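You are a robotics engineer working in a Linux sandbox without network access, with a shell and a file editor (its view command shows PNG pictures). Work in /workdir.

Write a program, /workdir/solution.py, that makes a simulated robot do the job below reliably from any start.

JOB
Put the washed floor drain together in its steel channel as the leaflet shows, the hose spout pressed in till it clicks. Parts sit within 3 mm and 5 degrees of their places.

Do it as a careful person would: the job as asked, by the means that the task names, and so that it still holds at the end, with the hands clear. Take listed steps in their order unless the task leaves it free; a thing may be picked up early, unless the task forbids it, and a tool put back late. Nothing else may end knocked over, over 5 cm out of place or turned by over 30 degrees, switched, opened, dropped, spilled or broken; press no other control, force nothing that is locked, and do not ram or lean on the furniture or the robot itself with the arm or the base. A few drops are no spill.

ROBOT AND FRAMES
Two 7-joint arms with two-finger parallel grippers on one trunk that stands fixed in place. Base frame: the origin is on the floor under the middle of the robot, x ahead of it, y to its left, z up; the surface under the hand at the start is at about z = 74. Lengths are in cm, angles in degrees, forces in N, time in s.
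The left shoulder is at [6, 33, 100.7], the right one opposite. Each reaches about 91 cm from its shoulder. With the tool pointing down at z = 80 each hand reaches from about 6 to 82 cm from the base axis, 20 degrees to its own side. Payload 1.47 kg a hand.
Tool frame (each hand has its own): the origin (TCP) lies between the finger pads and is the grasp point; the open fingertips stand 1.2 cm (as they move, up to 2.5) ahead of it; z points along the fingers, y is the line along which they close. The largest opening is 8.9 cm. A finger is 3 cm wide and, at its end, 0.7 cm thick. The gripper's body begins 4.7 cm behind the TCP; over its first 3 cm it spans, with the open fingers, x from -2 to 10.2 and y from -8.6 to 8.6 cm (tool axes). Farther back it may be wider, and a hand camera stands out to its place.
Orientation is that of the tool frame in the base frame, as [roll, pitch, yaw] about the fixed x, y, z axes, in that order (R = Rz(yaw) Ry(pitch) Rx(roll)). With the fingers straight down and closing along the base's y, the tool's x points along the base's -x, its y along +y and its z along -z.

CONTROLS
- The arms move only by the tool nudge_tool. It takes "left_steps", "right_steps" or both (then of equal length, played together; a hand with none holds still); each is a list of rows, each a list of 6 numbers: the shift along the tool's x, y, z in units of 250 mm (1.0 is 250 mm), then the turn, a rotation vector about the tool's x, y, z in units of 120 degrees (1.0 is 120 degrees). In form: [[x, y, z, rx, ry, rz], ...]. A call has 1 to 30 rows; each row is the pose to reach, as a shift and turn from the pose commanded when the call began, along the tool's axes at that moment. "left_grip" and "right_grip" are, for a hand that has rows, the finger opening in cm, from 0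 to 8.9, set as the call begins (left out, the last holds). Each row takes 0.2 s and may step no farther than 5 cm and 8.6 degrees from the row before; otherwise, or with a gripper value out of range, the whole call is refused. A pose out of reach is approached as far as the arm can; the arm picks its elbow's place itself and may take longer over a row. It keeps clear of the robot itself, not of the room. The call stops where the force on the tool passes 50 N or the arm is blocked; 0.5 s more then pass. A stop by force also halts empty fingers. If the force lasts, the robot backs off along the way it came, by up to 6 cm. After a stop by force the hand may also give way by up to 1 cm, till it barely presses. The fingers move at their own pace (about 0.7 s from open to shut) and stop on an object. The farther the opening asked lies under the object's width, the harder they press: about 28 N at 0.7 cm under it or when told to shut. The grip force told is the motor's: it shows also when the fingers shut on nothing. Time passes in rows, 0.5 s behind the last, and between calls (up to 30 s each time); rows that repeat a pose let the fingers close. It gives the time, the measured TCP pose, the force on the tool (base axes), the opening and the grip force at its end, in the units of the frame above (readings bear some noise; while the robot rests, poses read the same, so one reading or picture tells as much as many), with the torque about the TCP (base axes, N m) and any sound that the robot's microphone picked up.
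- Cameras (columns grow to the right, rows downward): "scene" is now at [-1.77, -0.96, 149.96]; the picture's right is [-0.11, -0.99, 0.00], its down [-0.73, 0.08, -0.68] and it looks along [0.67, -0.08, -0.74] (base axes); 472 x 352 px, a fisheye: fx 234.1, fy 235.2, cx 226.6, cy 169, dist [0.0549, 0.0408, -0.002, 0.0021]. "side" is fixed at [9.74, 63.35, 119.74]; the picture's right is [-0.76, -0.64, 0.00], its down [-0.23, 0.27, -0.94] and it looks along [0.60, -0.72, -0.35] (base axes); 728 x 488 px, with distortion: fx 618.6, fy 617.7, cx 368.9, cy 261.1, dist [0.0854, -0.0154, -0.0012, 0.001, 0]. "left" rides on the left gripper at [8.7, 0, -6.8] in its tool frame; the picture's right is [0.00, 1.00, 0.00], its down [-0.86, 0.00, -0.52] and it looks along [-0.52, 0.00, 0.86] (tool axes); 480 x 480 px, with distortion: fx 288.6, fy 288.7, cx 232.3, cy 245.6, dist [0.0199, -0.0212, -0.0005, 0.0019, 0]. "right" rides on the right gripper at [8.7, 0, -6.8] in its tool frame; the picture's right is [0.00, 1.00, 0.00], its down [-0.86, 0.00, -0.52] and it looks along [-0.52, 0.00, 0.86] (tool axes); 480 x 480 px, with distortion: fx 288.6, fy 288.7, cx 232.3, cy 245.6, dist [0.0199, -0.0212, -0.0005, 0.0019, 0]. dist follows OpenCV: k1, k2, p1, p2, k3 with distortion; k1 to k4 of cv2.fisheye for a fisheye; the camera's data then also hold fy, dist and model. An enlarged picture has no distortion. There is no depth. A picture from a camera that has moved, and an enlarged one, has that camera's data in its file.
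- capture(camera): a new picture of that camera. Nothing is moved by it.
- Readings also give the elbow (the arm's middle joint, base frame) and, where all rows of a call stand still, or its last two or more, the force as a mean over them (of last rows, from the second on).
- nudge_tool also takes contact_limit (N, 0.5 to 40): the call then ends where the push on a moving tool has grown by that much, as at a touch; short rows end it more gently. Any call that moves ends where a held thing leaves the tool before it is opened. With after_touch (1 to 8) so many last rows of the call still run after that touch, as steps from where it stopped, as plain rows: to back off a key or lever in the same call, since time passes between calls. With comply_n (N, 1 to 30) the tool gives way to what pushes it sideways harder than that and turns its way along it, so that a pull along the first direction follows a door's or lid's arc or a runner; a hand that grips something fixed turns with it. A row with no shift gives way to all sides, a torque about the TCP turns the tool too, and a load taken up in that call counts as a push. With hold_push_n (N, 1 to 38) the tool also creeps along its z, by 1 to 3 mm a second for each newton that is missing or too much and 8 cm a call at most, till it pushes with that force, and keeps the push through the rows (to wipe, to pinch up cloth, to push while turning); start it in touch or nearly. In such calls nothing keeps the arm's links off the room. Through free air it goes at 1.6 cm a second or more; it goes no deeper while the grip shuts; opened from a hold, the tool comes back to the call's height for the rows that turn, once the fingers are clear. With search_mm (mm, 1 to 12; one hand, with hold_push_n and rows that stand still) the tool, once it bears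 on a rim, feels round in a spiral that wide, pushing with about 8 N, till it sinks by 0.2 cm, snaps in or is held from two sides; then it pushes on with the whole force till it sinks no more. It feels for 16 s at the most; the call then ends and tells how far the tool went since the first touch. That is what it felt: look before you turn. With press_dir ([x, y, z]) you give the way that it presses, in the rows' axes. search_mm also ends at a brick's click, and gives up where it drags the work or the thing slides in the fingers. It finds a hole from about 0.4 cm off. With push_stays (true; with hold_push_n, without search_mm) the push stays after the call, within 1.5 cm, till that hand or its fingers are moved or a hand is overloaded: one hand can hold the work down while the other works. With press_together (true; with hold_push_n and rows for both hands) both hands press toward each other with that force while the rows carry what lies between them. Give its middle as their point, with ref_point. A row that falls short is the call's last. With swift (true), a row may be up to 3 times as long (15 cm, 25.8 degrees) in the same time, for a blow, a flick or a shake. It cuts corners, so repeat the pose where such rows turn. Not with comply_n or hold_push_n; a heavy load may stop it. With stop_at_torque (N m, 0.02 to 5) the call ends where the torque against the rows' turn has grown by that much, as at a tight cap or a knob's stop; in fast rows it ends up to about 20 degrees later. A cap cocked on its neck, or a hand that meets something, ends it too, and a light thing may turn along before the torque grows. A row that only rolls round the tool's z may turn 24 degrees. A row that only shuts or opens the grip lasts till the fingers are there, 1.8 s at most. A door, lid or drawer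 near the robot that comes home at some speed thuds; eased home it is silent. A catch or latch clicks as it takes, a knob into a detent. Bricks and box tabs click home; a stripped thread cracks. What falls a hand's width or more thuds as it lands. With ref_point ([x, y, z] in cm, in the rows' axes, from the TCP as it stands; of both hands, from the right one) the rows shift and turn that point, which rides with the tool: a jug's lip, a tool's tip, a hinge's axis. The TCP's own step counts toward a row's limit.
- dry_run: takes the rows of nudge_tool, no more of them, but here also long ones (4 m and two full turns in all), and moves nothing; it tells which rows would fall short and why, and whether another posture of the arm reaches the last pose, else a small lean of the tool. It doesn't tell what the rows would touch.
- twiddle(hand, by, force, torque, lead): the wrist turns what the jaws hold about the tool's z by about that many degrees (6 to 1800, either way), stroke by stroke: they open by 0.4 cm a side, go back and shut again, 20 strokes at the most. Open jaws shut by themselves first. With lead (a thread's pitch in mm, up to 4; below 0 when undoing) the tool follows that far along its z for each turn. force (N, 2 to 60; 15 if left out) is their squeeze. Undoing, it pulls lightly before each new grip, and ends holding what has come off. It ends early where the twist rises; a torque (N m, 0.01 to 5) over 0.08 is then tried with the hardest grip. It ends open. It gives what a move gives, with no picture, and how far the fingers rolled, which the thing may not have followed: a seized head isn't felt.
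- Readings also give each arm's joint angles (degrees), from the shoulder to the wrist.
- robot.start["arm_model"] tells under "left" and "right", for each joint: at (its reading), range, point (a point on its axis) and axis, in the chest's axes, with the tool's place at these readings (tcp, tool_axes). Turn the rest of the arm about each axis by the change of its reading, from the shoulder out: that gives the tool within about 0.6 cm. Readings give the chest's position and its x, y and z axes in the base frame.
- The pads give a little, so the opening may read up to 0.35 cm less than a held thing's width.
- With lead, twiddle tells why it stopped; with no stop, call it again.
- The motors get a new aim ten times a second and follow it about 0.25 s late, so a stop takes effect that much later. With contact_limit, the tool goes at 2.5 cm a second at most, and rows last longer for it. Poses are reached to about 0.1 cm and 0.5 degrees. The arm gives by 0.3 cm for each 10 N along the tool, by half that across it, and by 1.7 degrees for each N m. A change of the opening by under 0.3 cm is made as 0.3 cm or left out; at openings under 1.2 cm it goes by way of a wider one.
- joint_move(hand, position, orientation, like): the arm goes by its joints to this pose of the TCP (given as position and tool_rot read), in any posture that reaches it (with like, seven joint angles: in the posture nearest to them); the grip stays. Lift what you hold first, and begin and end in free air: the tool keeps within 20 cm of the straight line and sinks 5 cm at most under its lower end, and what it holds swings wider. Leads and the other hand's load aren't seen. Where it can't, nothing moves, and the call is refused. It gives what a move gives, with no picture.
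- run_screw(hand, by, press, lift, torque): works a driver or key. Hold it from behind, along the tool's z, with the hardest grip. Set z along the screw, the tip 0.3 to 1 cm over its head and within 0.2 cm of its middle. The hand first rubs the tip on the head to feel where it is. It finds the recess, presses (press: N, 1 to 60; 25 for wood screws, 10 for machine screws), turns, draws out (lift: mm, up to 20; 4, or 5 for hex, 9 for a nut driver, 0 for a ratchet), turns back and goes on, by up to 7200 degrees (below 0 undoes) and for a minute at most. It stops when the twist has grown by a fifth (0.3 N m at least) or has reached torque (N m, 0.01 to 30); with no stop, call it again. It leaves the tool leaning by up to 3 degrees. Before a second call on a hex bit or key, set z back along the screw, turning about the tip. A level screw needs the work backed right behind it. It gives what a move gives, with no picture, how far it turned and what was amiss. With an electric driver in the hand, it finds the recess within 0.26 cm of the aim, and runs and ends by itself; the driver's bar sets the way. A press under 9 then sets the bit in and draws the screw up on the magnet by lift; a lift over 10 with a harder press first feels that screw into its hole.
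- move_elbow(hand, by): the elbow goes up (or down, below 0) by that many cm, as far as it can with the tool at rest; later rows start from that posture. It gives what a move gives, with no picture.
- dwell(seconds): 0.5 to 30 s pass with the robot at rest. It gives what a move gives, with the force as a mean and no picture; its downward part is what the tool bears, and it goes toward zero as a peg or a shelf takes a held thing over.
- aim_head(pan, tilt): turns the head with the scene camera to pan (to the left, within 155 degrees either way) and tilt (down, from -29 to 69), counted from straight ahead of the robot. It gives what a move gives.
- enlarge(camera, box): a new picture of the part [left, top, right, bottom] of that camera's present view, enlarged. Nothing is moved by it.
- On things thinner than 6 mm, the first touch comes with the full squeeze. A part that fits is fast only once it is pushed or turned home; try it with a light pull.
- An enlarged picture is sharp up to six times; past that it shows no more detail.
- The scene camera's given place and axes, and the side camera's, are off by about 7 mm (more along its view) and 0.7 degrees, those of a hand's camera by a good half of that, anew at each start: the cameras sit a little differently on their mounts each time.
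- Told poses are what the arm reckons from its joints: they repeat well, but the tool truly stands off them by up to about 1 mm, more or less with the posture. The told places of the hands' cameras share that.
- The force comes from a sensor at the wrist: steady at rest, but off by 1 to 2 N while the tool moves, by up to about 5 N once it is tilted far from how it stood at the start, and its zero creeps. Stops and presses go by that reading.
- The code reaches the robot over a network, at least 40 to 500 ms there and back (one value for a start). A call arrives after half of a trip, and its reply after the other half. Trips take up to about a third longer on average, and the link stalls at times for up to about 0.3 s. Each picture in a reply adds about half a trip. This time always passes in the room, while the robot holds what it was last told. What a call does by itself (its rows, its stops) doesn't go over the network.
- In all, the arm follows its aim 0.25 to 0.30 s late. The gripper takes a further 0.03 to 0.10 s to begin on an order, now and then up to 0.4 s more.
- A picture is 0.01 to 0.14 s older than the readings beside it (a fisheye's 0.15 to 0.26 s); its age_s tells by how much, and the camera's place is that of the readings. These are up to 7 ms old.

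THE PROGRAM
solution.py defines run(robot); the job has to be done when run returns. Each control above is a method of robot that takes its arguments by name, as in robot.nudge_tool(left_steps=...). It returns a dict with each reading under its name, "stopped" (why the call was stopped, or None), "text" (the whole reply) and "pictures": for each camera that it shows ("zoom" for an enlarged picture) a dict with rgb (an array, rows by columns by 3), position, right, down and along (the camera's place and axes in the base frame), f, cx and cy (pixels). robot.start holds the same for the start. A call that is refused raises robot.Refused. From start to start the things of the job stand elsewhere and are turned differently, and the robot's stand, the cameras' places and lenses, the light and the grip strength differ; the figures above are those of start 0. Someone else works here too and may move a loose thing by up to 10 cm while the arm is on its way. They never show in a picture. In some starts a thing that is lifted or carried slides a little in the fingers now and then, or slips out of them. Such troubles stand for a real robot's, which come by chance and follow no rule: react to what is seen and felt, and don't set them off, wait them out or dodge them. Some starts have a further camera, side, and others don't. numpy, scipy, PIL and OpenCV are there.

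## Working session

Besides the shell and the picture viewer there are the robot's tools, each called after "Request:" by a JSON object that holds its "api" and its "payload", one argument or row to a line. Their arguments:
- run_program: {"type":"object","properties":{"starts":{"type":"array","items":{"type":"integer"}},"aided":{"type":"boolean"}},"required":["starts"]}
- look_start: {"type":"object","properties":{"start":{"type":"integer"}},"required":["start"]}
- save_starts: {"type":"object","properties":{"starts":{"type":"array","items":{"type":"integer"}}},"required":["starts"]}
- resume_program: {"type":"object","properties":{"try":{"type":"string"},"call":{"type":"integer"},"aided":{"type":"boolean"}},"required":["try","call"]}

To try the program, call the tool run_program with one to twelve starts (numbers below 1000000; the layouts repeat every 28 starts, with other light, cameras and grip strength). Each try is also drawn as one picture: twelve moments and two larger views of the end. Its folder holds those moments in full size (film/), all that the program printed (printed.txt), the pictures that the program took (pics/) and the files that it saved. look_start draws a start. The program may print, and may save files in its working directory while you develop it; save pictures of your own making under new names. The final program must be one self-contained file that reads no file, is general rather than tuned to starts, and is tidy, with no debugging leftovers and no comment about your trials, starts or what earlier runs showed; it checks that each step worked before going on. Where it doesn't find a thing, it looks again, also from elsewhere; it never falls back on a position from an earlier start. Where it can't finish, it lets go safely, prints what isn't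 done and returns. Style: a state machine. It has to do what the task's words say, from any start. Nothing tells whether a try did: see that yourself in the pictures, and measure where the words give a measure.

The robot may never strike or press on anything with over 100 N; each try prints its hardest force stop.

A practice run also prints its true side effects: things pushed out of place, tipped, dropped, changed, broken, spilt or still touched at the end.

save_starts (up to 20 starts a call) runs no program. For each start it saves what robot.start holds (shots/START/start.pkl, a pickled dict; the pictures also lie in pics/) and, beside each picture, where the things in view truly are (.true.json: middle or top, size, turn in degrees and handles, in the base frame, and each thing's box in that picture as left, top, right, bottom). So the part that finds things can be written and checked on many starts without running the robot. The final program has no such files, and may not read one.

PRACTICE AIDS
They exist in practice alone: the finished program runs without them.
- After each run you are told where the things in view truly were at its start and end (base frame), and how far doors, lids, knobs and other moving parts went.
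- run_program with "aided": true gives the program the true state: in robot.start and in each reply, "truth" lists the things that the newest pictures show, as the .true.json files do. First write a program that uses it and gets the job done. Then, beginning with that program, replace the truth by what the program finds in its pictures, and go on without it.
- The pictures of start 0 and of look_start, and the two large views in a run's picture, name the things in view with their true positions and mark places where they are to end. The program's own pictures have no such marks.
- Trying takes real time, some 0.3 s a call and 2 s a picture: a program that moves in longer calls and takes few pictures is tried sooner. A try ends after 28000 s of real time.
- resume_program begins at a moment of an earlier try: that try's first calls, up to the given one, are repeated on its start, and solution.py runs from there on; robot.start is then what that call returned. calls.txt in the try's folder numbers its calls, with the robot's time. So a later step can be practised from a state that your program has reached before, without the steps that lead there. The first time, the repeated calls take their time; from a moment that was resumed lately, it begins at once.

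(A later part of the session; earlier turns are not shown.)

View /workdir/runs/002_start0/pics/001_zoom.png

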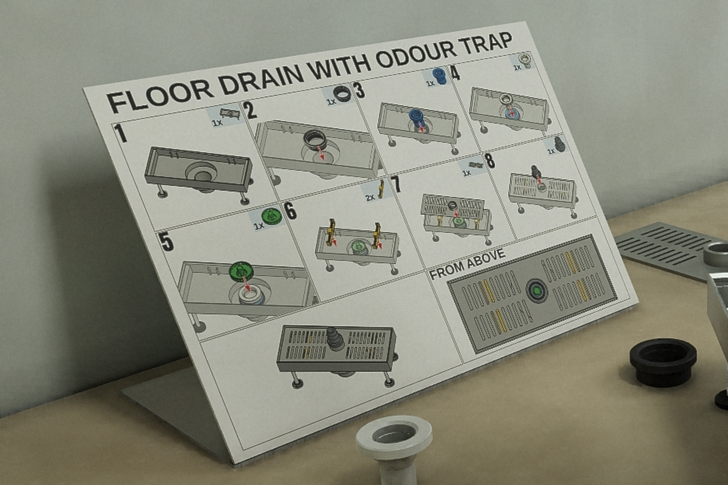

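View /workdir/runs/002_start0/pics/002_zoom.png

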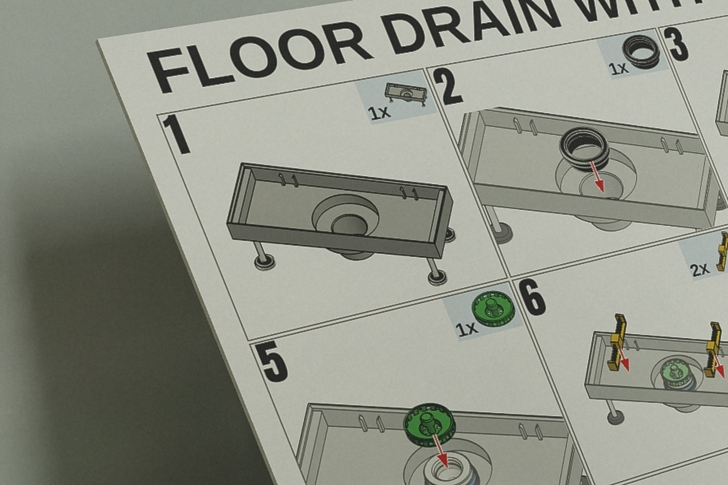

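View /workdir/runs/002_start0/pics/003_zoom.png

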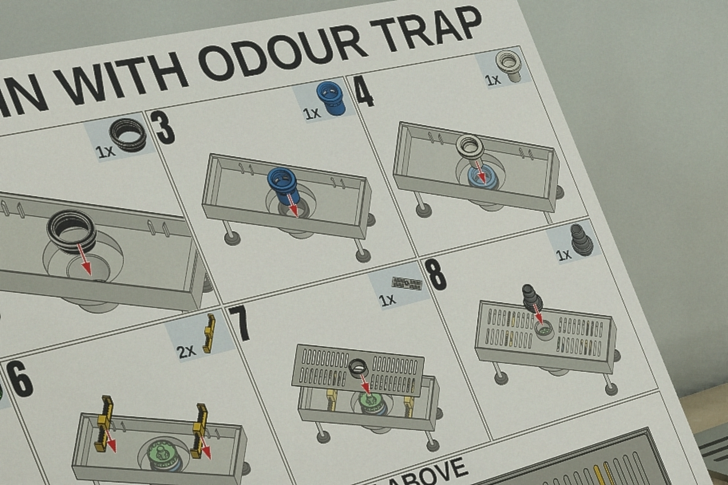

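View /workdir/runs/002_start0/pics/006_zoom.png

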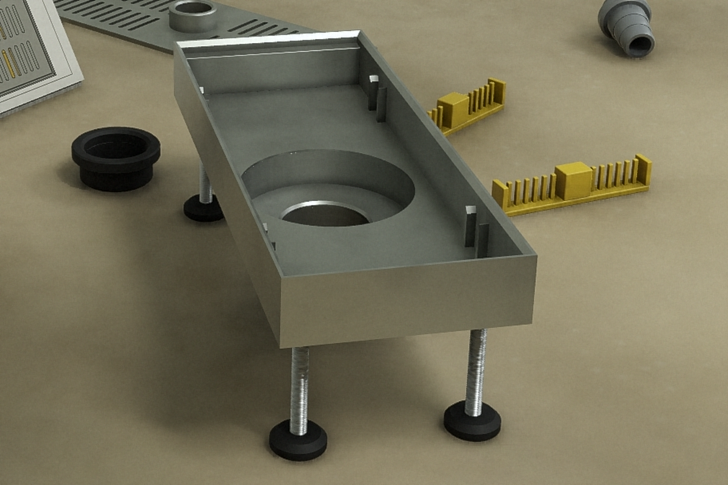

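View /workdir/runs/002_start0/pics/007_zoom.png

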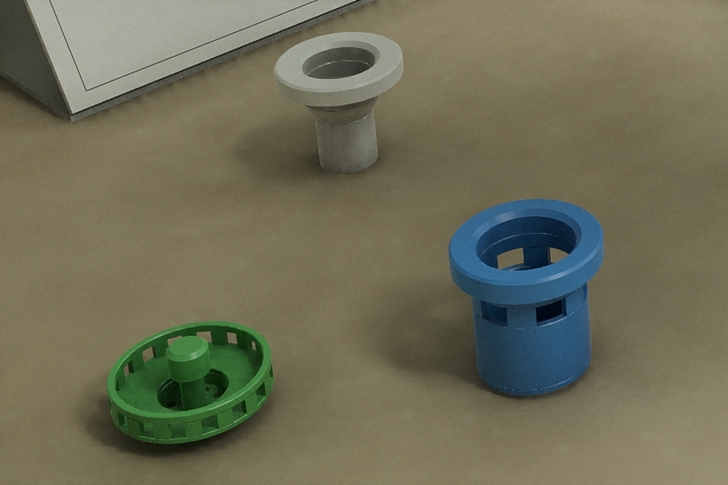

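View /workdir/runs/002_start0/film.png

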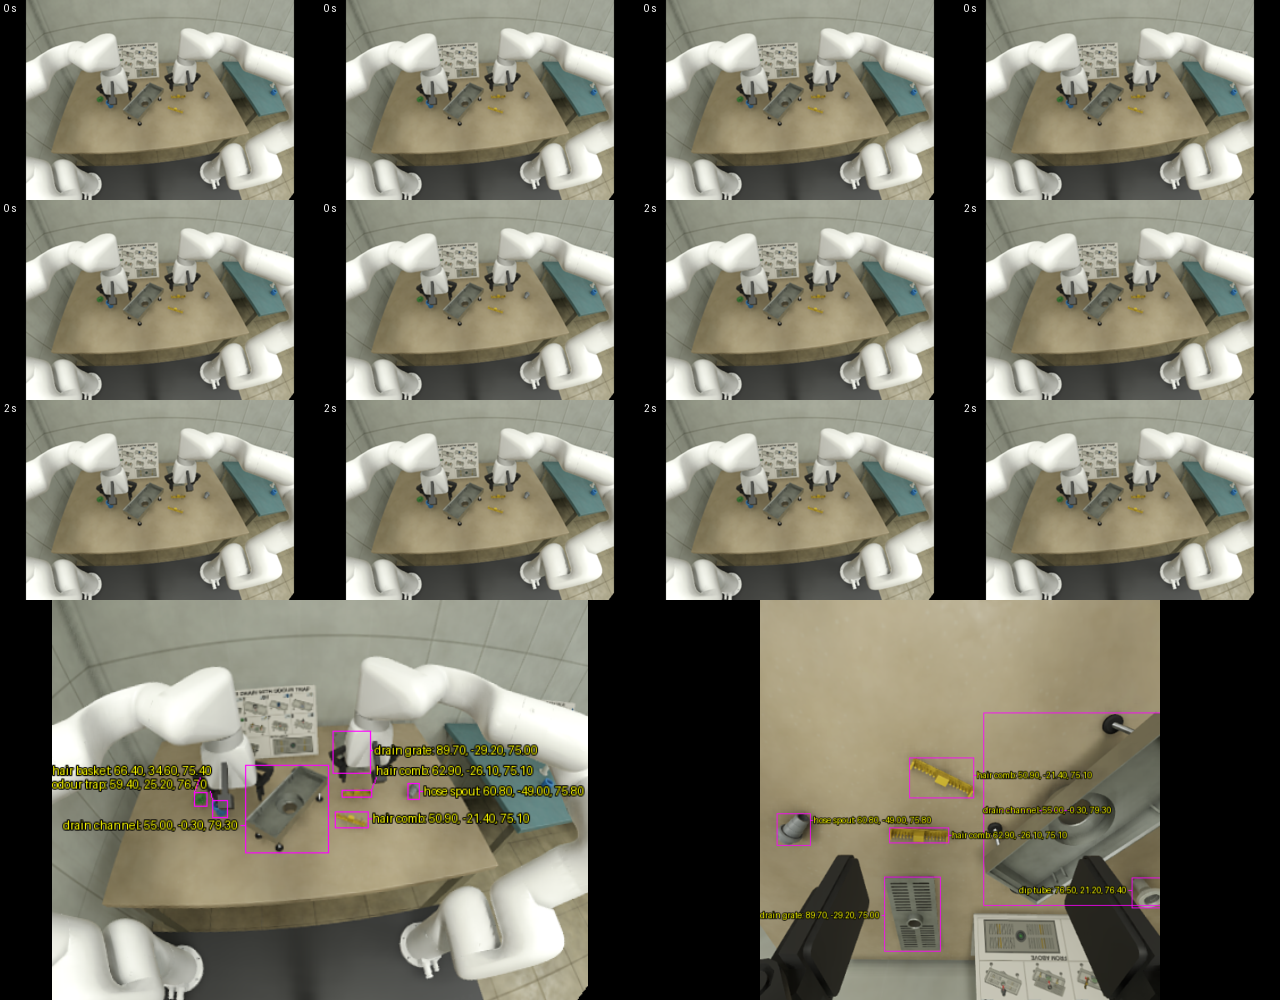

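```bash
cd /workdir; cat > ls_truth.py <<'EOF'
import json, glob, pickle, sys
for s in sorted(int(d.split('/')[1]) for d in glob.glob('shots/*')):
    st = pickle.load(open(f'shots/{s}/start.pkl','rb'))
    T = {}
    for f in glob.glob(f'shots/{s}/pics/*.true.json'):
        for t in json.load(open(f))['things']:
            T[(t['name'], tuple(t['centre']))] = t
    print('== start', s, list(st['pictures']), st['left_position'], st['right_position'], st['chest position'], st['head pan, tilt'])
    for k in sorted(T):
        t = T[k]
        print('   %-14s'%t['name'], t['centre'], t['size'], t['yaw'], t['tilt'], t['foot_top_z'], {a:b for a,b in t.items() if a not in ('name','centre','size','yaw','tilt','foot_top_z','box')})
EOF
python3 ls_truth.py; python3 -c "
import pickle
st=pickle.load(open('shots/0/start.pkl','rb'))
print(st.keys()); print(st['arm_model'])
"
python3 - <<'EOF'
from PIL import Image
import os
W=Image.new('RGB',(728*3,488*3))
i=0
for s in range(1,14):
    p=f'/workdir/shots/{s}/pics/000_side.png'
    if os.path.exists(p) and i<9:
        im=Image.open(p); print(s,im.size); W.paste(im.resize((728,488)),((i%3)*728,(i//3)*488)); i+=1
W.save('/workdir/pics/sides.png')
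EOF
```

```text
== start 0 ['scene', 'right', 'left', 'side'] [37.66, 10.77, 106.66] [42.34, -18.72, 105.38] [0.01, 0.01, 100.69] [-6.5, 47.5]
   dip tube       [76.5, 21.2, 76.4] [5.2, 5.2, 4.8] 9.0 0 [74.0, 78.8] {}
   drain channel  [55.0, -0.3, 79.3] [30.0, 12.0, 10.7] 141.0 0 [74.0, 84.7] {}
   drain grate    [89.7, -29.2, 75.0] [29.0, 11.0, 2.0] 1.0 0 [74.0, 76.0] {}
   drain seal     [75.3, -4.8, 75.2] [5.8, 5.8, 2.4] -83.0 0 [74.0, 76.4] {}
   hair basket    [66.4, 34.6, 75.4] [5.4, 5.4, 2.7] -97.0 0 [74.0, 76.7] {}
   hair comb      [50.9, -21.4, 75.1] [1.4, 11.1, 2.3] -28.0 0 [74.0, 76.3] {}
   hair comb      [62.9, -26.1, 75.1] [1.4, 11.1, 2.3] -4.0 0 [74.0, 76.3] {}
   hose spout     [60.8, -49.0, 75.8] [4.2, 4.2, 5.7] 135.0 104 [73.1, 78.5] {}
   odour trap     [59.4, 25.2, 76.7] [5.4, 5.4, 5.3] -47.0 0 [74.0, 79.3] {}
== start 1 ['scene', 'right', 'left', 'side'] [35.76, 15.99, 113.7] [39.78, -23.69, 107.19] [-0.0, 0.01, 100.7] [-12.4, 58.3]
   dip tube       [75.3, 20.1, 76.4] [5.2, 5.2, 4.8] -83.0 0 [74.0, 78.8] {}
   drain channel  [51.3, -1.6, 79.3] [30.0, 12.0, 10.7] -37.0 0 [74.0, 84.7] {}
   drain grate    [85.5, -40.4, 75.0] [29.0, 11.0, 2.0] 118.0 0 [74.0, 76.0] {}
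   drain seal     [72.1, 32.5, 75.2] [5.8, 5.8, 2.4] 116.0 0 [74.0, 76.4] {}
   hair basket    [74.6, 7.1, 75.4] [5.4, 5.4, 2.7] -91.0 0 [74.0, 76.7] {}
   hair comb      [47.7, -19.8, 75.1] [1.4, 11.1, 2.3] 103.0 0 [74.0, 76.3] {}
   hair comb      [51.8, -40.6, 75.1] [1.4, 11.1, 2.3] 136.0 0 [74.0, 76.3] {}
   hose spout     [47.6, -31.5, 75.8] [4.2, 4.2, 5.7] 9.0 104 [73.1, 78.5] {}
   odour trap     [57.5, 29.3, 76.7] [5.4, 5.4, 5.3] 149.0 0 [74.0, 79.3] {}
== start 2 ['scene', 'right', 'left', 'side'] [37.96, 26.51, 108.2] [37.44, -11.46, 114.7] [-0.0, 0.01, 100.69] [6.7, 55.8]
   dip tube       [66.3, 41.4, 76.4] [5.2, 5.2, 4.8] -8.0 0 [74.0, 78.8] {}
   drain channel  [48.6, 14.0, 79.3] [30.0, 12.0, 10.7] -1.0 0 [74.0, 84.7] {}
   drain grate    [89.3, -9.9, 75.0] [29.0, 11.0, 2.0] -90.0 0 [74.0, 76.0] {}
   drain seal     [71.3, 13.9, 75.2] [5.8, 5.8, 2.4] -170.0 0 [74.0, 76.4] {}
   hair basket    [69.5, 28.2, 75.4] [5.4, 5.4, 2.7] 172.0 0 [74.0, 76.7] {}
   hair comb      [52.1, -2.5, 75.1] [1.4, 11.1, 2.3] 91.0 0 [74.0, 76.3] {}
   hair comb      [76.8, 0.0, 75.1] [1.4, 11.1, 2.3] -6.0 0 [74.0, 76.3] {}
   hose spout     [55.1, -23.9, 75.8] [4.2, 4.2, 5.7] -155.0 103 [72.6, 78.9] {}
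   odour trap     [54.1, 25.7, 76.7] [5.4, 5.4, 5.3] -132.0 0 [74.0, 79.3] {}
== start 3 ['scene', 'right', 'left', 'side'] [41.62, 20.42, 109.31] [37.16, -12.5, 110.51] [0.01, -0.01, 100.7] [11.5, 39.7]
   dip tube       [73.9, 40.6, 76.4] [5.2, 5.2, 4.8] -90.0 0 [74.0, 78.8] {}
   drain channel  [53.8, 5.3, 79.3] [30.0, 12.0, 10.7] -82.0 0 [74.0, 84.7] {}
   drain grate    [76.8, -36.8, 75.0] [29.0, 11.0, 2.0] -82.0 0 [74.0, 76.0] {}
   drain seal     [73.5, 2.0, 75.2] [5.8, 5.8, 2.4] -59.0 0 [74.0, 76.4] {}
   hair basket    [71.0, 30.5, 75.4] [5.4, 5.4, 2.7] 67.0 0 [74.0, 76.7] {}
   hair comb      [43.4, -36.7, 75.1] [1.4, 11.1, 2.3] -167.0 0 [74.0, 76.3] {}
   hair comb      [58.0, -27.4, 75.1] [1.4, 11.1, 2.3] -21.0 0 [74.0, 76.3] {}
   hose spout     [63.6, -43.2, 75.8] [4.2, 4.2, 5.7] 95.0 104 [73.1, 78.5] {}
   odour trap     [51.1, 33.8, 76.7] [5.4, 5.4, 5.3] -82.0 0 [74.0, 79.3] {}
== start 4 ['scene', 'right', 'left', 'side'] [36.1, 15.18, 112.86] [41.52, -20.43, 106.33] [0.0, 0.0, 100.7] [-19.8, 57.9]
   dip tube       [65.4, 8.9, 76.4] [5.2, 5.2, 4.8] 179.0 0 [74.0, 78.8] {}
   drain channel  [51.4, -8.9, 79.3] [30.0, 12.0, 10.7] -145.0 0 [74.0, 84.7] {}
   drain grate    [75.2, -38.5, 75.0] [29.0, 11.0, 2.0] -88.0 0 [74.0, 76.0] {}
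   drain seal     [53.5, 10.8, 75.2] [5.8, 5.8, 2.4] -4.0 0 [74.0, 76.4] {}
   hair basket    [52.9, 21.7, 75.4] [5.4, 5.4, 2.7] 143.0 0 [74.0, 76.7] {}
   hair comb      [42.3, -26.1, 75.1] [1.4, 11.1, 2.3] -80.0 0 [74.0, 76.3] {}
   hair comb      [78.6, -1.3, 75.1] [1.4, 11.1, 2.3] -24.0 0 [74.0, 76.3] {}
   hose spout     [59.6, -29.8, 75.8] [4.2, 4.2, 5.7] 115.0 104 [73.1, 78.5] {}
   odour trap     [72.5, 8.7, 76.7] [5.4, 5.4, 5.3] 5.0 0 [74.0, 79.3] {}
== start 5 ['scene', 'right', 'left', 'side'] [35.04, 17.5, 112.24] [36.59, -13.93, 115.2] [0.01, -0.01, 100.71] [-0.7, 58.6]
   dip tube       [65.8, 40.2, 76.4] [5.2, 5.2, 4.8] 77.0 0 [74.0, 78.8] {}
   drain channel  [49.5, 11.2, 79.3] [30.0, 12.0, 10.7] -67.0 0 [74.0, 84.7] {}
   drain grate    [88.1, -31.0, 75.0] [29.0, 11.0, 2.0] 94.0 0 [74.0, 76.0] {}
   drain seal     [69.1, 0.6, 75.2] [5.8, 5.8, 2.4] -27.0 0 [74.0, 76.4] {}
   hair basket    [75.6, 30.1, 75.4] [5.4, 5.4, 2.7] -147.0 0 [74.0, 76.7] {}
   hair comb      [66.1, -15.2, 75.1] [1.4, 11.1, 2.3] 59.0 0 [74.0, 76.3] {}
   hair comb      [76.2, -37.5, 75.1] [1.4, 11.1, 2.3] 24.0 0 [74.0, 76.3] {}
   hose spout     [41.0, -33.3, 75.8] [4.2, 4.2, 5.7] -178.0 104 [73.1, 78.5] {}
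   odour trap     [69.7, 16.6, 76.7] [5.4, 5.4, 5.3] -130.0 0 [74.0, 79.3] {}
== start 6 ['scene', 'right', 'left', 'side'] [40.6, 22.2, 110.18] [38.7, -6.24, 107.71] [0.0, 0.0, 100.69] [12.1, 58.2]
   dip tube       [47.7, 42.3, 76.4] [5.2, 5.2, 4.8] 73.0 0 [74.0, 78.8] {}
   drain channel  [49.1, 11.7, 79.3] [30.0, 12.0, 10.7] -5.0 0 [74.0, 84.7] {}
   drain grate    [77.5, -16.5, 75.0] [29.0, 11.0, 2.0] 9.0 0 [74.0, 76.0] {}
   drain seal     [46.7, 26.8, 75.2] [5.8, 5.8, 2.4] -129.0 0 [74.0, 76.4] {}
   hair basket    [74.9, 16.4, 75.4] [5.4, 5.4, 2.7] 48.0 0 [74.0, 76.7] {}
   hair comb      [45.3, -6.4, 75.1] [1.4, 11.1, 2.3] 140.0 0 [74.0, 76.3] {}
   hair comb      [72.8, 0.5, 75.1] [1.4, 11.1, 2.3] -176.0 0 [74.0, 76.3] {}
   hose spout     [63.3, -29.5, 75.8] [4.2, 4.2, 5.7] 126.0 104 [73.1, 78.5] {}
   odour trap     [74.8, 47.6, 76.7] [5.4, 5.4, 5.3] 14.0 0 [74.0, 79.3] {}
== start 7 ['scene', 'right', 'left', 'side'] [42.11, 19.18, 106.11] [36.0, -15.51, 114.39] [-0.01, -0.01, 100.69] [-3.9, 51.7]
   dip tube       [64.2, 45.8, 76.4] [5.2, 5.2, 4.8] 146.0 0 [74.0, 78.8] {}
   drain channel  [61.7, 3.8, 79.3] [30.0, 12.0, 10.7] -91.0 0 [74.0, 84.7] {}
   drain grate    [82.9, -29.5, 75.0] [29.0, 11.0, 2.0] -86.0 0 [74.0, 76.0] {}
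   drain seal     [48.9, 9.4, 75.2] [5.8, 5.8, 2.4] 105.0 0 [74.0, 76.4] {}
   hair basket    [74.3, 20.7, 75.4] [5.4, 5.4, 2.7] 82.0 0 [74.0, 76.7] {}
   hair comb      [45.3, -4.6, 75.1] [1.4, 11.1, 2.3] -164.0 0 [74.0, 76.3] {}
   hair comb      [53.3, -17.1, 75.1] [1.4, 11.1, 2.3] 94.0 0 [74.0, 76.3] {}
   hose spout     [56.3, -26.9, 75.8] [4.2, 4.2, 5.7] 108.0 104 [73.1, 78.5] {}
   odour trap     [73.2, 30.1, 76.7] [5.4, 5.4, 5.3] -139.0 0 [74.0, 79.3] {}
== start 8 ['scene', 'right', 'left', 'side'] [38.1, 8.93, 113.37] [35.26, -16.92, 109.3] [-0.02, -0.01, 100.69] [9.2, 56.5]
   dip tube       [47.8, 28.4, 76.4] [5.2, 5.2, 4.8] 96.0 0 [74.0, 78.8] {}
   drain channel  [64.3, -6.5, 79.3] [30.0, 12.0, 10.7] -153.0 0 [74.0, 84.7] {}
   drain grate    [84.2, -37.3, 75.0] [29.0, 11.0, 2.0] -143.0 0 [74.0, 76.0] {}
   drain seal     [57.7, 12.1, 75.2] [5.8, 5.8, 2.4] 127.0 0 [74.0, 76.4] {}
   hair basket    [75.0, 14.3, 75.4] [5.4, 5.4, 2.7] 2.0 0 [74.0, 76.7] {}
   hair comb      [44.4, -30.7, 75.1] [1.4, 11.1, 2.3] -75.0 0 [74.0, 76.3] {}
   hair comb      [64.5, -31.4, 75.1] [1.4, 11.1, 2.3] 6.0 0 [74.0, 76.3] {}
   hose spout     [48.2, -24.5, 75.8] [4.2, 4.2, 5.7] -98.0 104 [73.1, 78.5] {}
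   odour trap     [62.7, 24.1, 76.7] [5.4, 5.4, 5.3] 22.0 0 [74.0, 79.3] {}
== start 9 ['scene', 'right', 'left', 'side'] [41.01, 21.4, 109.46] [43.99, -14.52, 105.9] [-0.01, -0.01, 100.7] [-7.0, 59.3]
   dip tube       [60.5, 38.7, 76.4] [5.2, 5.2, 4.8] 13.0 0 [74.0, 78.8] {}
   drain channel  [53.2, 15.9, 79.3] [30.0, 12.0, 10.7] -95.0 0 [74.0, 84.7] {}
   drain grate    [82.7, -18.1, 75.0] [29.0, 11.0, 2.0] -85.0 0 [74.0, 76.0] {}
   drain seal     [65.1, 47.9, 75.2] [5.8, 5.8, 2.4] 133.0 0 [74.0, 76.4] {}
   hair basket    [72.0, 12.1, 75.4] [5.4, 5.4, 2.7] 136.0 0 [74.0, 76.7] {}
   hair comb      [64.0, -19.7, 75.1] [1.4, 11.1, 2.3] -10.0 0 [74.0, 76.3] {}
   hair comb      [66.2, -5.2, 75.1] [1.4, 11.1, 2.3] -110.0 0 [74.0, 76.3] {}
   hose spout     [54.4, -20.2, 75.8] [4.2, 4.2, 5.7] 99.0 104 [73.1, 78.5] {}
   odour trap     [73.6, 20.7, 76.7] [5.4, 5.4, 5.3] -75.0 0 [74.0, 79.3] {}
== start 10 ['scene', 'right', 'left', 'side'] [38.61, 25.52, 112.79] [36.89, -13.14, 113.18] [0.0, -0.01, 100.72] [26.4, 44.0]
   dip tube       [55.5, 35.9, 76.4] [5.2, 5.2, 4.8] 155.0 0 [74.0, 78.8] {}
   drain channel  [49.3, 10.6, 79.3] [30.0, 12.0, 10.7] 6.0 0 [74.0, 84.7] {}
   drain grate    [85.5, -23.8, 75.0] [29.0, 11.0, 2.0] 2.0 0 [74.0, 76.0] {}
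   drain seal     [70.1, 3.2, 75.2] [5.8, 5.8, 2.4] -93.0 0 [74.0, 76.4] {}
   hair basket    [50.6, 25.1, 75.4] [5.4, 5.4, 2.7] 153.0 0 [74.0, 76.7] {}
   hair comb      [47.9, -20.9, 75.1] [1.4, 11.1, 2.3] -32.0 0 [74.0, 76.3] {}
   hair comb      [60.9, -7.9, 75.1] [1.4, 11.1, 2.3] -6.0 0 [74.0, 76.3] {}
   hose spout     [71.6, -9.9, 75.8] [4.2, 4.2, 5.7] 22.0 104 [73.1, 78.5] {}
   odour trap     [70.6, 19.6, 76.7] [5.4, 5.4, 5.3] 72.0 0 [74.0, 79.3] {}
== start 11 ['scene', 'right', 'left', 'side'] [36.18, 14.95, 109.92] [41.13, -21.18, 109.14] [-0.0, -0.02, 100.71] [-0.3, 50.2]
   dip tube       [73.5, 19.4, 76.4] [5.2, 5.2, 4.8] 157.0 0 [74.0, 78.8] {}
   drain channel  [58.6, 3.0, 79.3] [30.0, 12.0, 10.7] -88.0 0 [74.0, 84.7] {}
   drain grate    [80.1, -30.9, 75.0] [29.0, 11.0, 2.0] -77.0 0 [74.0, 76.0] {}
   drain seal     [52.9, 27.5, 75.2] [5.8, 5.8, 2.4] 63.0 0 [74.0, 76.4] {}
   hair basket    [76.9, -0.1, 75.4] [5.4, 5.4, 2.7] 18.0 0 [74.0, 76.7] {}
   hair comb      [45.0, -0.1, 75.1] [1.4, 11.1, 2.3] -24.0 0 [74.0, 76.3] {}
   hair comb      [52.2, -21.9, 75.1] [1.4, 11.1, 2.3] 143.0 0 [74.0, 76.3] {}
   hose spout     [58.9, -43.5, 75.8] [4.2, 4.2, 5.7] -60.0 104 [73.1, 78.5] {}
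   odour trap     [61.8, 36.6, 76.7] [5.4, 5.4, 5.3] 26.0 0 [74.0, 79.3] {}
== start 12 ['scene', 'right', 'left', 'side'] [38.05, 57.0, 108.02] [32.24, -63.26, 107.41] [-0.01, -0.0, 100.7] [-15.5, 61.2]
   dip tube       [62.9, 34.2, 76.4] [5.2, 5.2, 4.8] -172.0 0 [74.0, 78.8] {}
   drain channel  [62.5, -4.7, 79.3] [30.0, 12.0, 10.7] 152.0 0 [74.0, 84.7] {}
   drain grate    [86.0, -44.7, 75.0] [29.0, 11.0, 2.0] -69.0 0 [74.0, 76.0] {}
   drain seal     [57.0, 16.8, 75.2] [5.8, 5.8, 2.4] 0.0 0 [74.0, 76.4] {}
   hair basket    [66.8, 12.8, 75.4] [5.4, 5.4, 2.7] 78.0 0 [74.0, 76.7] {}
   hair comb      [62.5, -47.2, 75.1] [1.4, 11.1, 2.3] 16.0 0 [74.0, 76.3] {}
   hair comb      [69.3, -24.3, 75.1] [1.4, 11.1, 2.3] 21.0 0 [74.0, 76.3] {}
   hose spout     [68.5, -37.6, 75.8] [4.2, 4.2, 5.7] -176.0 104 [73.1, 78.5] {}
   odour trap     [76.1, 15.1, 76.7] [5.4, 5.4, 5.3] 48.0 0 [74.0, 79.3] {}
== start 13 ['scene', 'right', 'left', 'side'] [37.4, 11.64, 111.42] [40.93, -27.38, 113.73] [-0.02, 0.01, 100.7] [-14.5, 54.2]
   dip tube       [80.8, 29.4, 76.4] [5.2, 5.2, 4.8] -48.0 0 [74.0, 78.8] {}
   drain channel  [52.7, -2.9, 79.3] [30.0, 12.0, 10.7] 142.0 0 [74.0, 84.7] {}
   drain grate    [88.3, -36.5, 75.0] [29.0, 11.0, 2.0] -81.0 0 [74.0, 76.0] {}
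   drain seal     [79.7, 1.7, 75.2] [5.8, 5.8, 2.4] 137.0 0 [74.0, 76.4] {}
   hair basket    [62.6, 16.8, 75.4] [5.4, 5.4, 2.7] -22.0 0 [74.0, 76.7] {}
   hair comb      [66.0, -24.0, 75.1] [1.4, 11.1, 2.3] 171.0 0 [74.0, 76.3] {}
   hair comb      [74.8, -39.8, 75.1] [1.4, 11.1, 2.3] 176.0 0 [74.0, 76.3] {}
   hose spout     [69.2, -37.1, 75.8] [4.2, 4.2, 5.7] -58.0 104 [73.1, 78.5] {}
   odour trap     [73.7, 14.3, 76.7] [5.4, 5.4, 5.3] -47.0 0 [74.0, 79.3] {}
dict_keys(['stopped', 'text', 'clock', 'left_position', 'left_tool_rot', 'left_contact_force', 'left_moment', 'left_width', 'left_grip_force', 'left_joint angles', 'left_elbow', 'right_position', 'right_tool_rot', 'right_contact_force', 'right_moment', 'right_width', 'right_grip_force', 'right_joint angles', 'right_elbow', 'chest position', 'chest axes', 'head pan, tilt', 'pictures', 'arm_model'])
{'left': {'at': [63.9, -19.86, -24.02, 118.59, -8.1, 79.81, -137.33], 'range': [[-175.0, 175.0], [-116.0, 118.0], [-175.0, 175.0], [-3.0, 181.0], [-175.0, 175.0], [-95.0, 178.0], [-175.0, 175.0]], 'point': [[6.0, 33.0, 0.0], [6.0, 33.0, 0.0], [1.62, 41.94, 27.56], [5.52, 38.83, 29.19], [32.07, 15.89, 30.65], [32.07, 15.89, 30.65], [37.66, 10.75, 20.95]], 'axis': [[0.0, 0.0, -1.0], [0.8981, 0.4399, 0.0], [0.1494, -0.3051, -0.9405], [0.6519, 0.7456, -0.1383], [-0.7243, 0.6662, 0.1776], [0.677, 0.736, 0.0003], [0.0002, -0.0007, 1.0]], 'slides': [False, False, False, False, False, False, False], 'tcp': [37.66, 10.76, 5.97], 'tool_axes': [[-1.0, -0.0011, 0.0002], [-0.0011, 1.0, 0.0007], [-0.0002, 0.0007, -1.0]]}, 'right': {'at': [83.35, -29.48, -49.02, 119.28, -22.06, 81.72, -138.35], 'range': [[-175.0, 175.0], [-116.0, 118.0], [-175.0, 175.0], [-3.0, 181.0], [-175.0, 175.0], [-95.0, 178.0], [-175.0, 175.0]], 'point': [[6.0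, -33.0, 0.0], [6.0, -33.0, 0.0], [4.33, -47.32, 25.51], [8.61, -44.8, 27.2], [36.65, -23.77, 29.37], [36.65, -23.77, 29.37], [42.33, -18.73, 19.66]], 'axis': [[0.0, 0.0, 1.0], [-0.9933, 0.1158, 0.0], [-0.057, -0.4888, 0.8705], [-0.5753, 0.7287, 0.3715], [0.7396, 0.6574, -0.1443], [-0.6644, 0.7474, -0.0001], [-0.0001, -0.0003, -1.0]], 'slides': [False, False, False, False, False, False, False], 'tcp': [42.33, -18.73, 4.68], 'tool_axes': [[-1.0, 0.0003, 0.0001], [0.0003, 1.0, -0.0003], [-0.0001, -0.0003, -1.0]]}}
1 (728, 488)
2 (728, 488)
3 (728, 488)
4 (728, 488)
5 (728, 488)
6 (728, 488)
7 (728, 488)
8 (728, 488)
9 (728, 488)
```

View /workdir/pics/sides.png

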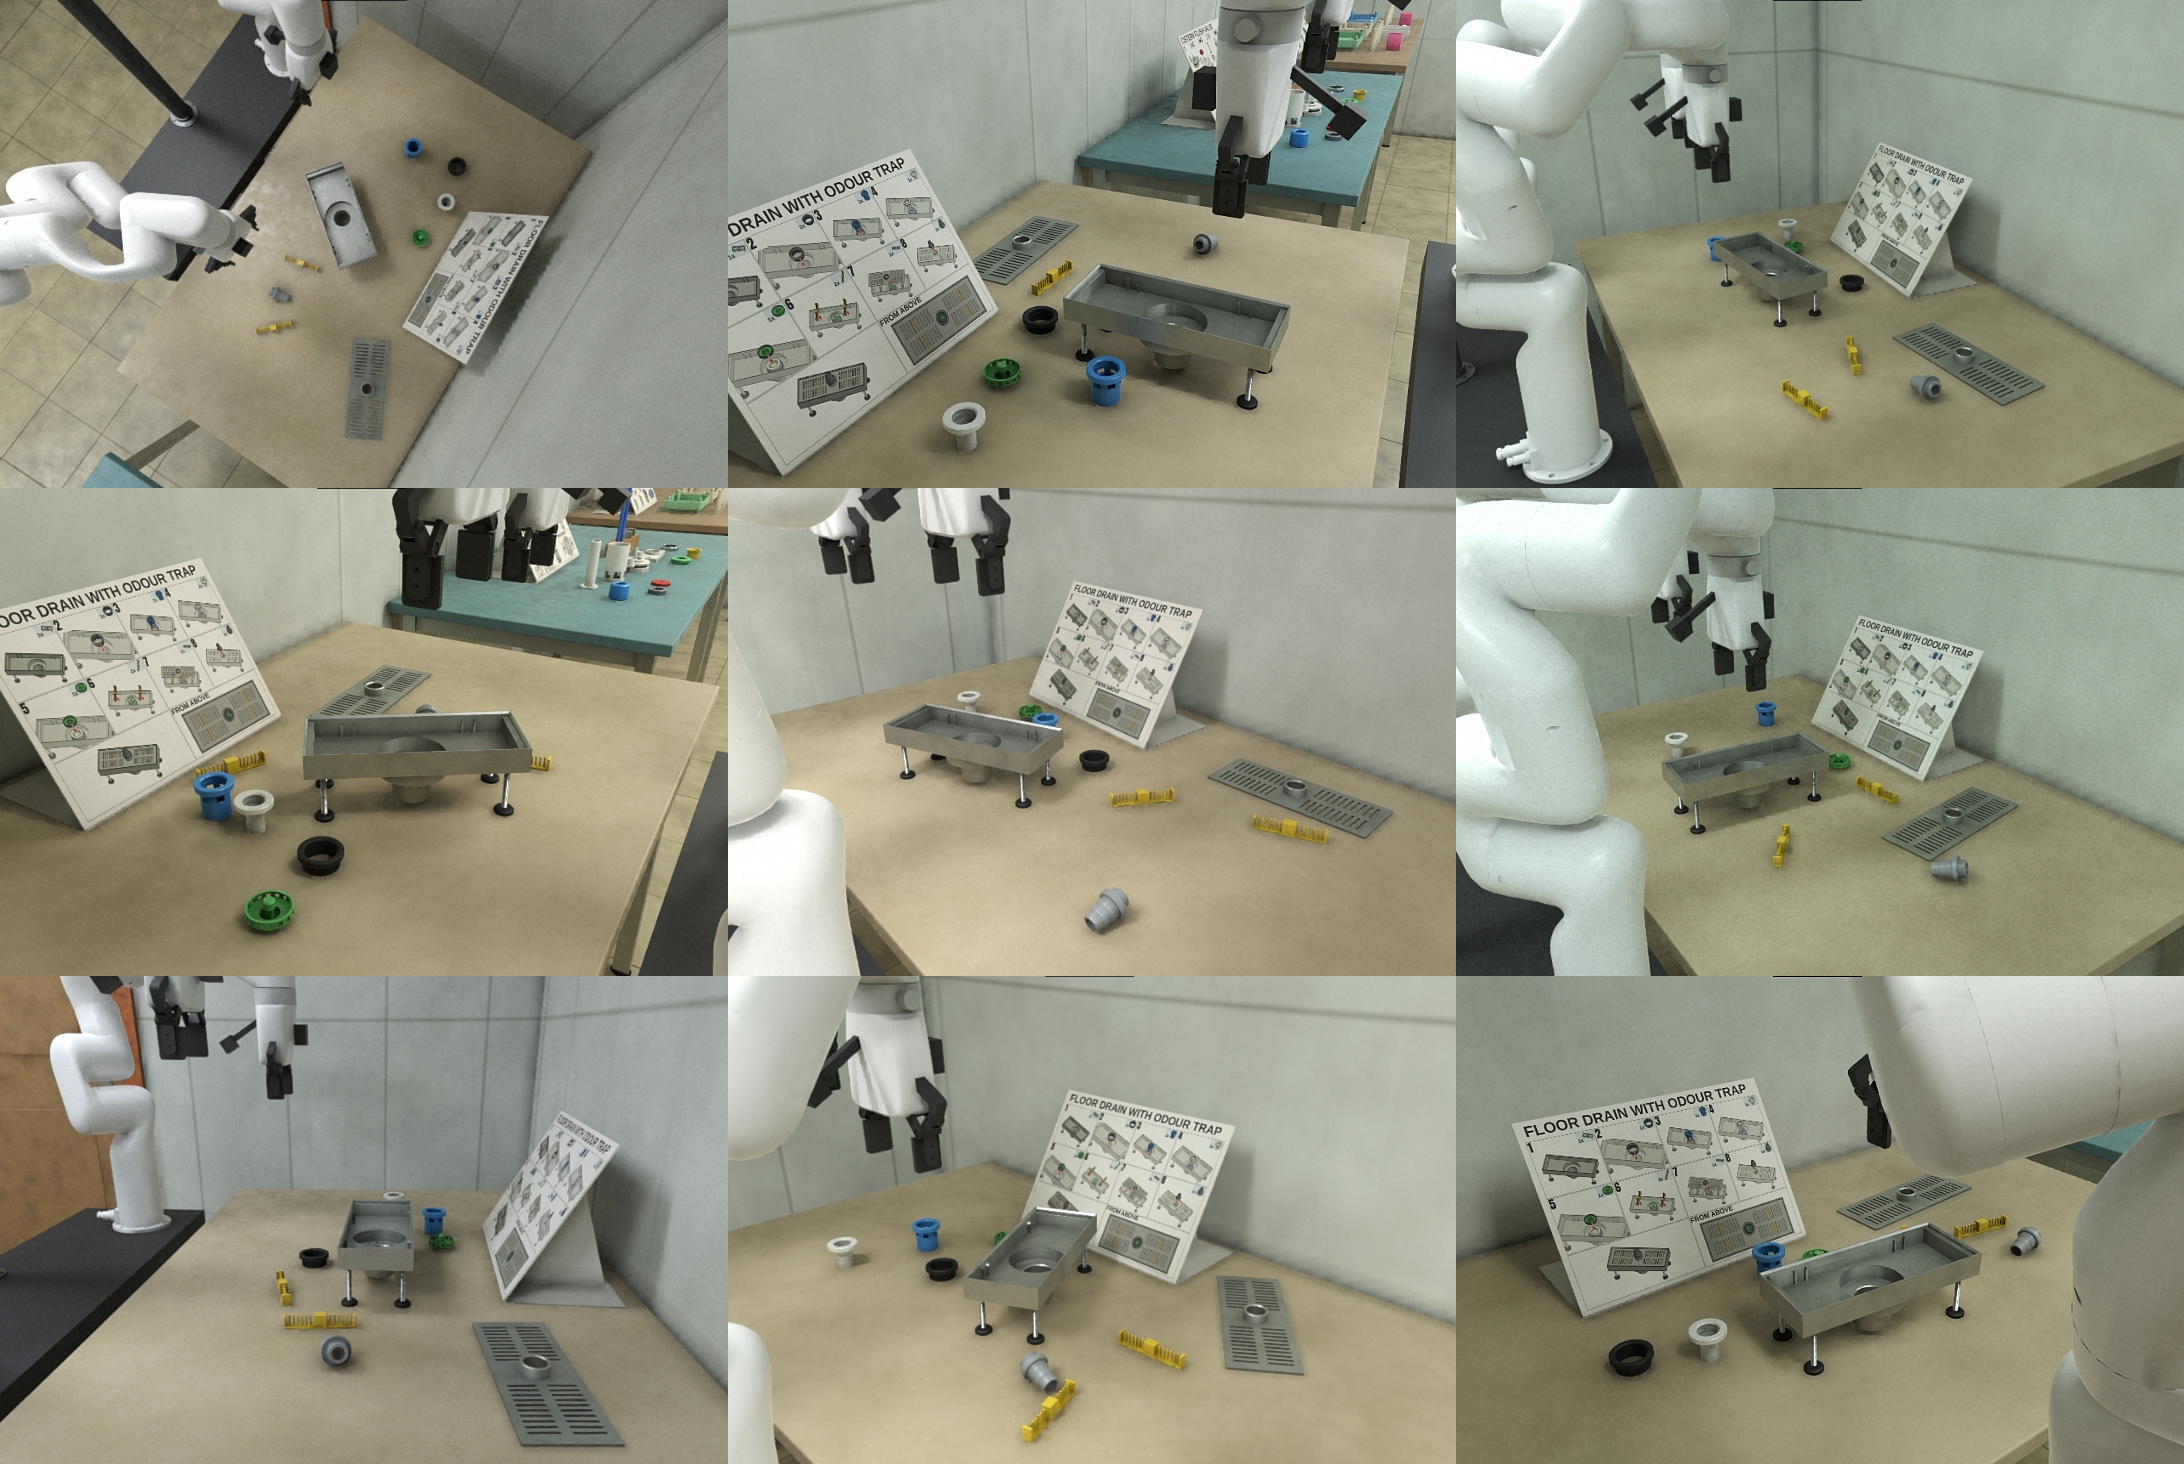

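```bash
cd /workdir; python3 - <<'EOF'
from PIL import Image
import os
W=Image.new('RGB',(472*4,352*4))
for s in range(14):
    im=Image.open(f'/workdir/shots/{s}/pics/000_scene.png'); W.paste(im,((s%4)*472,(s//4)*352))
W.save('/workdir/pics/scenes.png')
EOF
```

```text
(no output)
```

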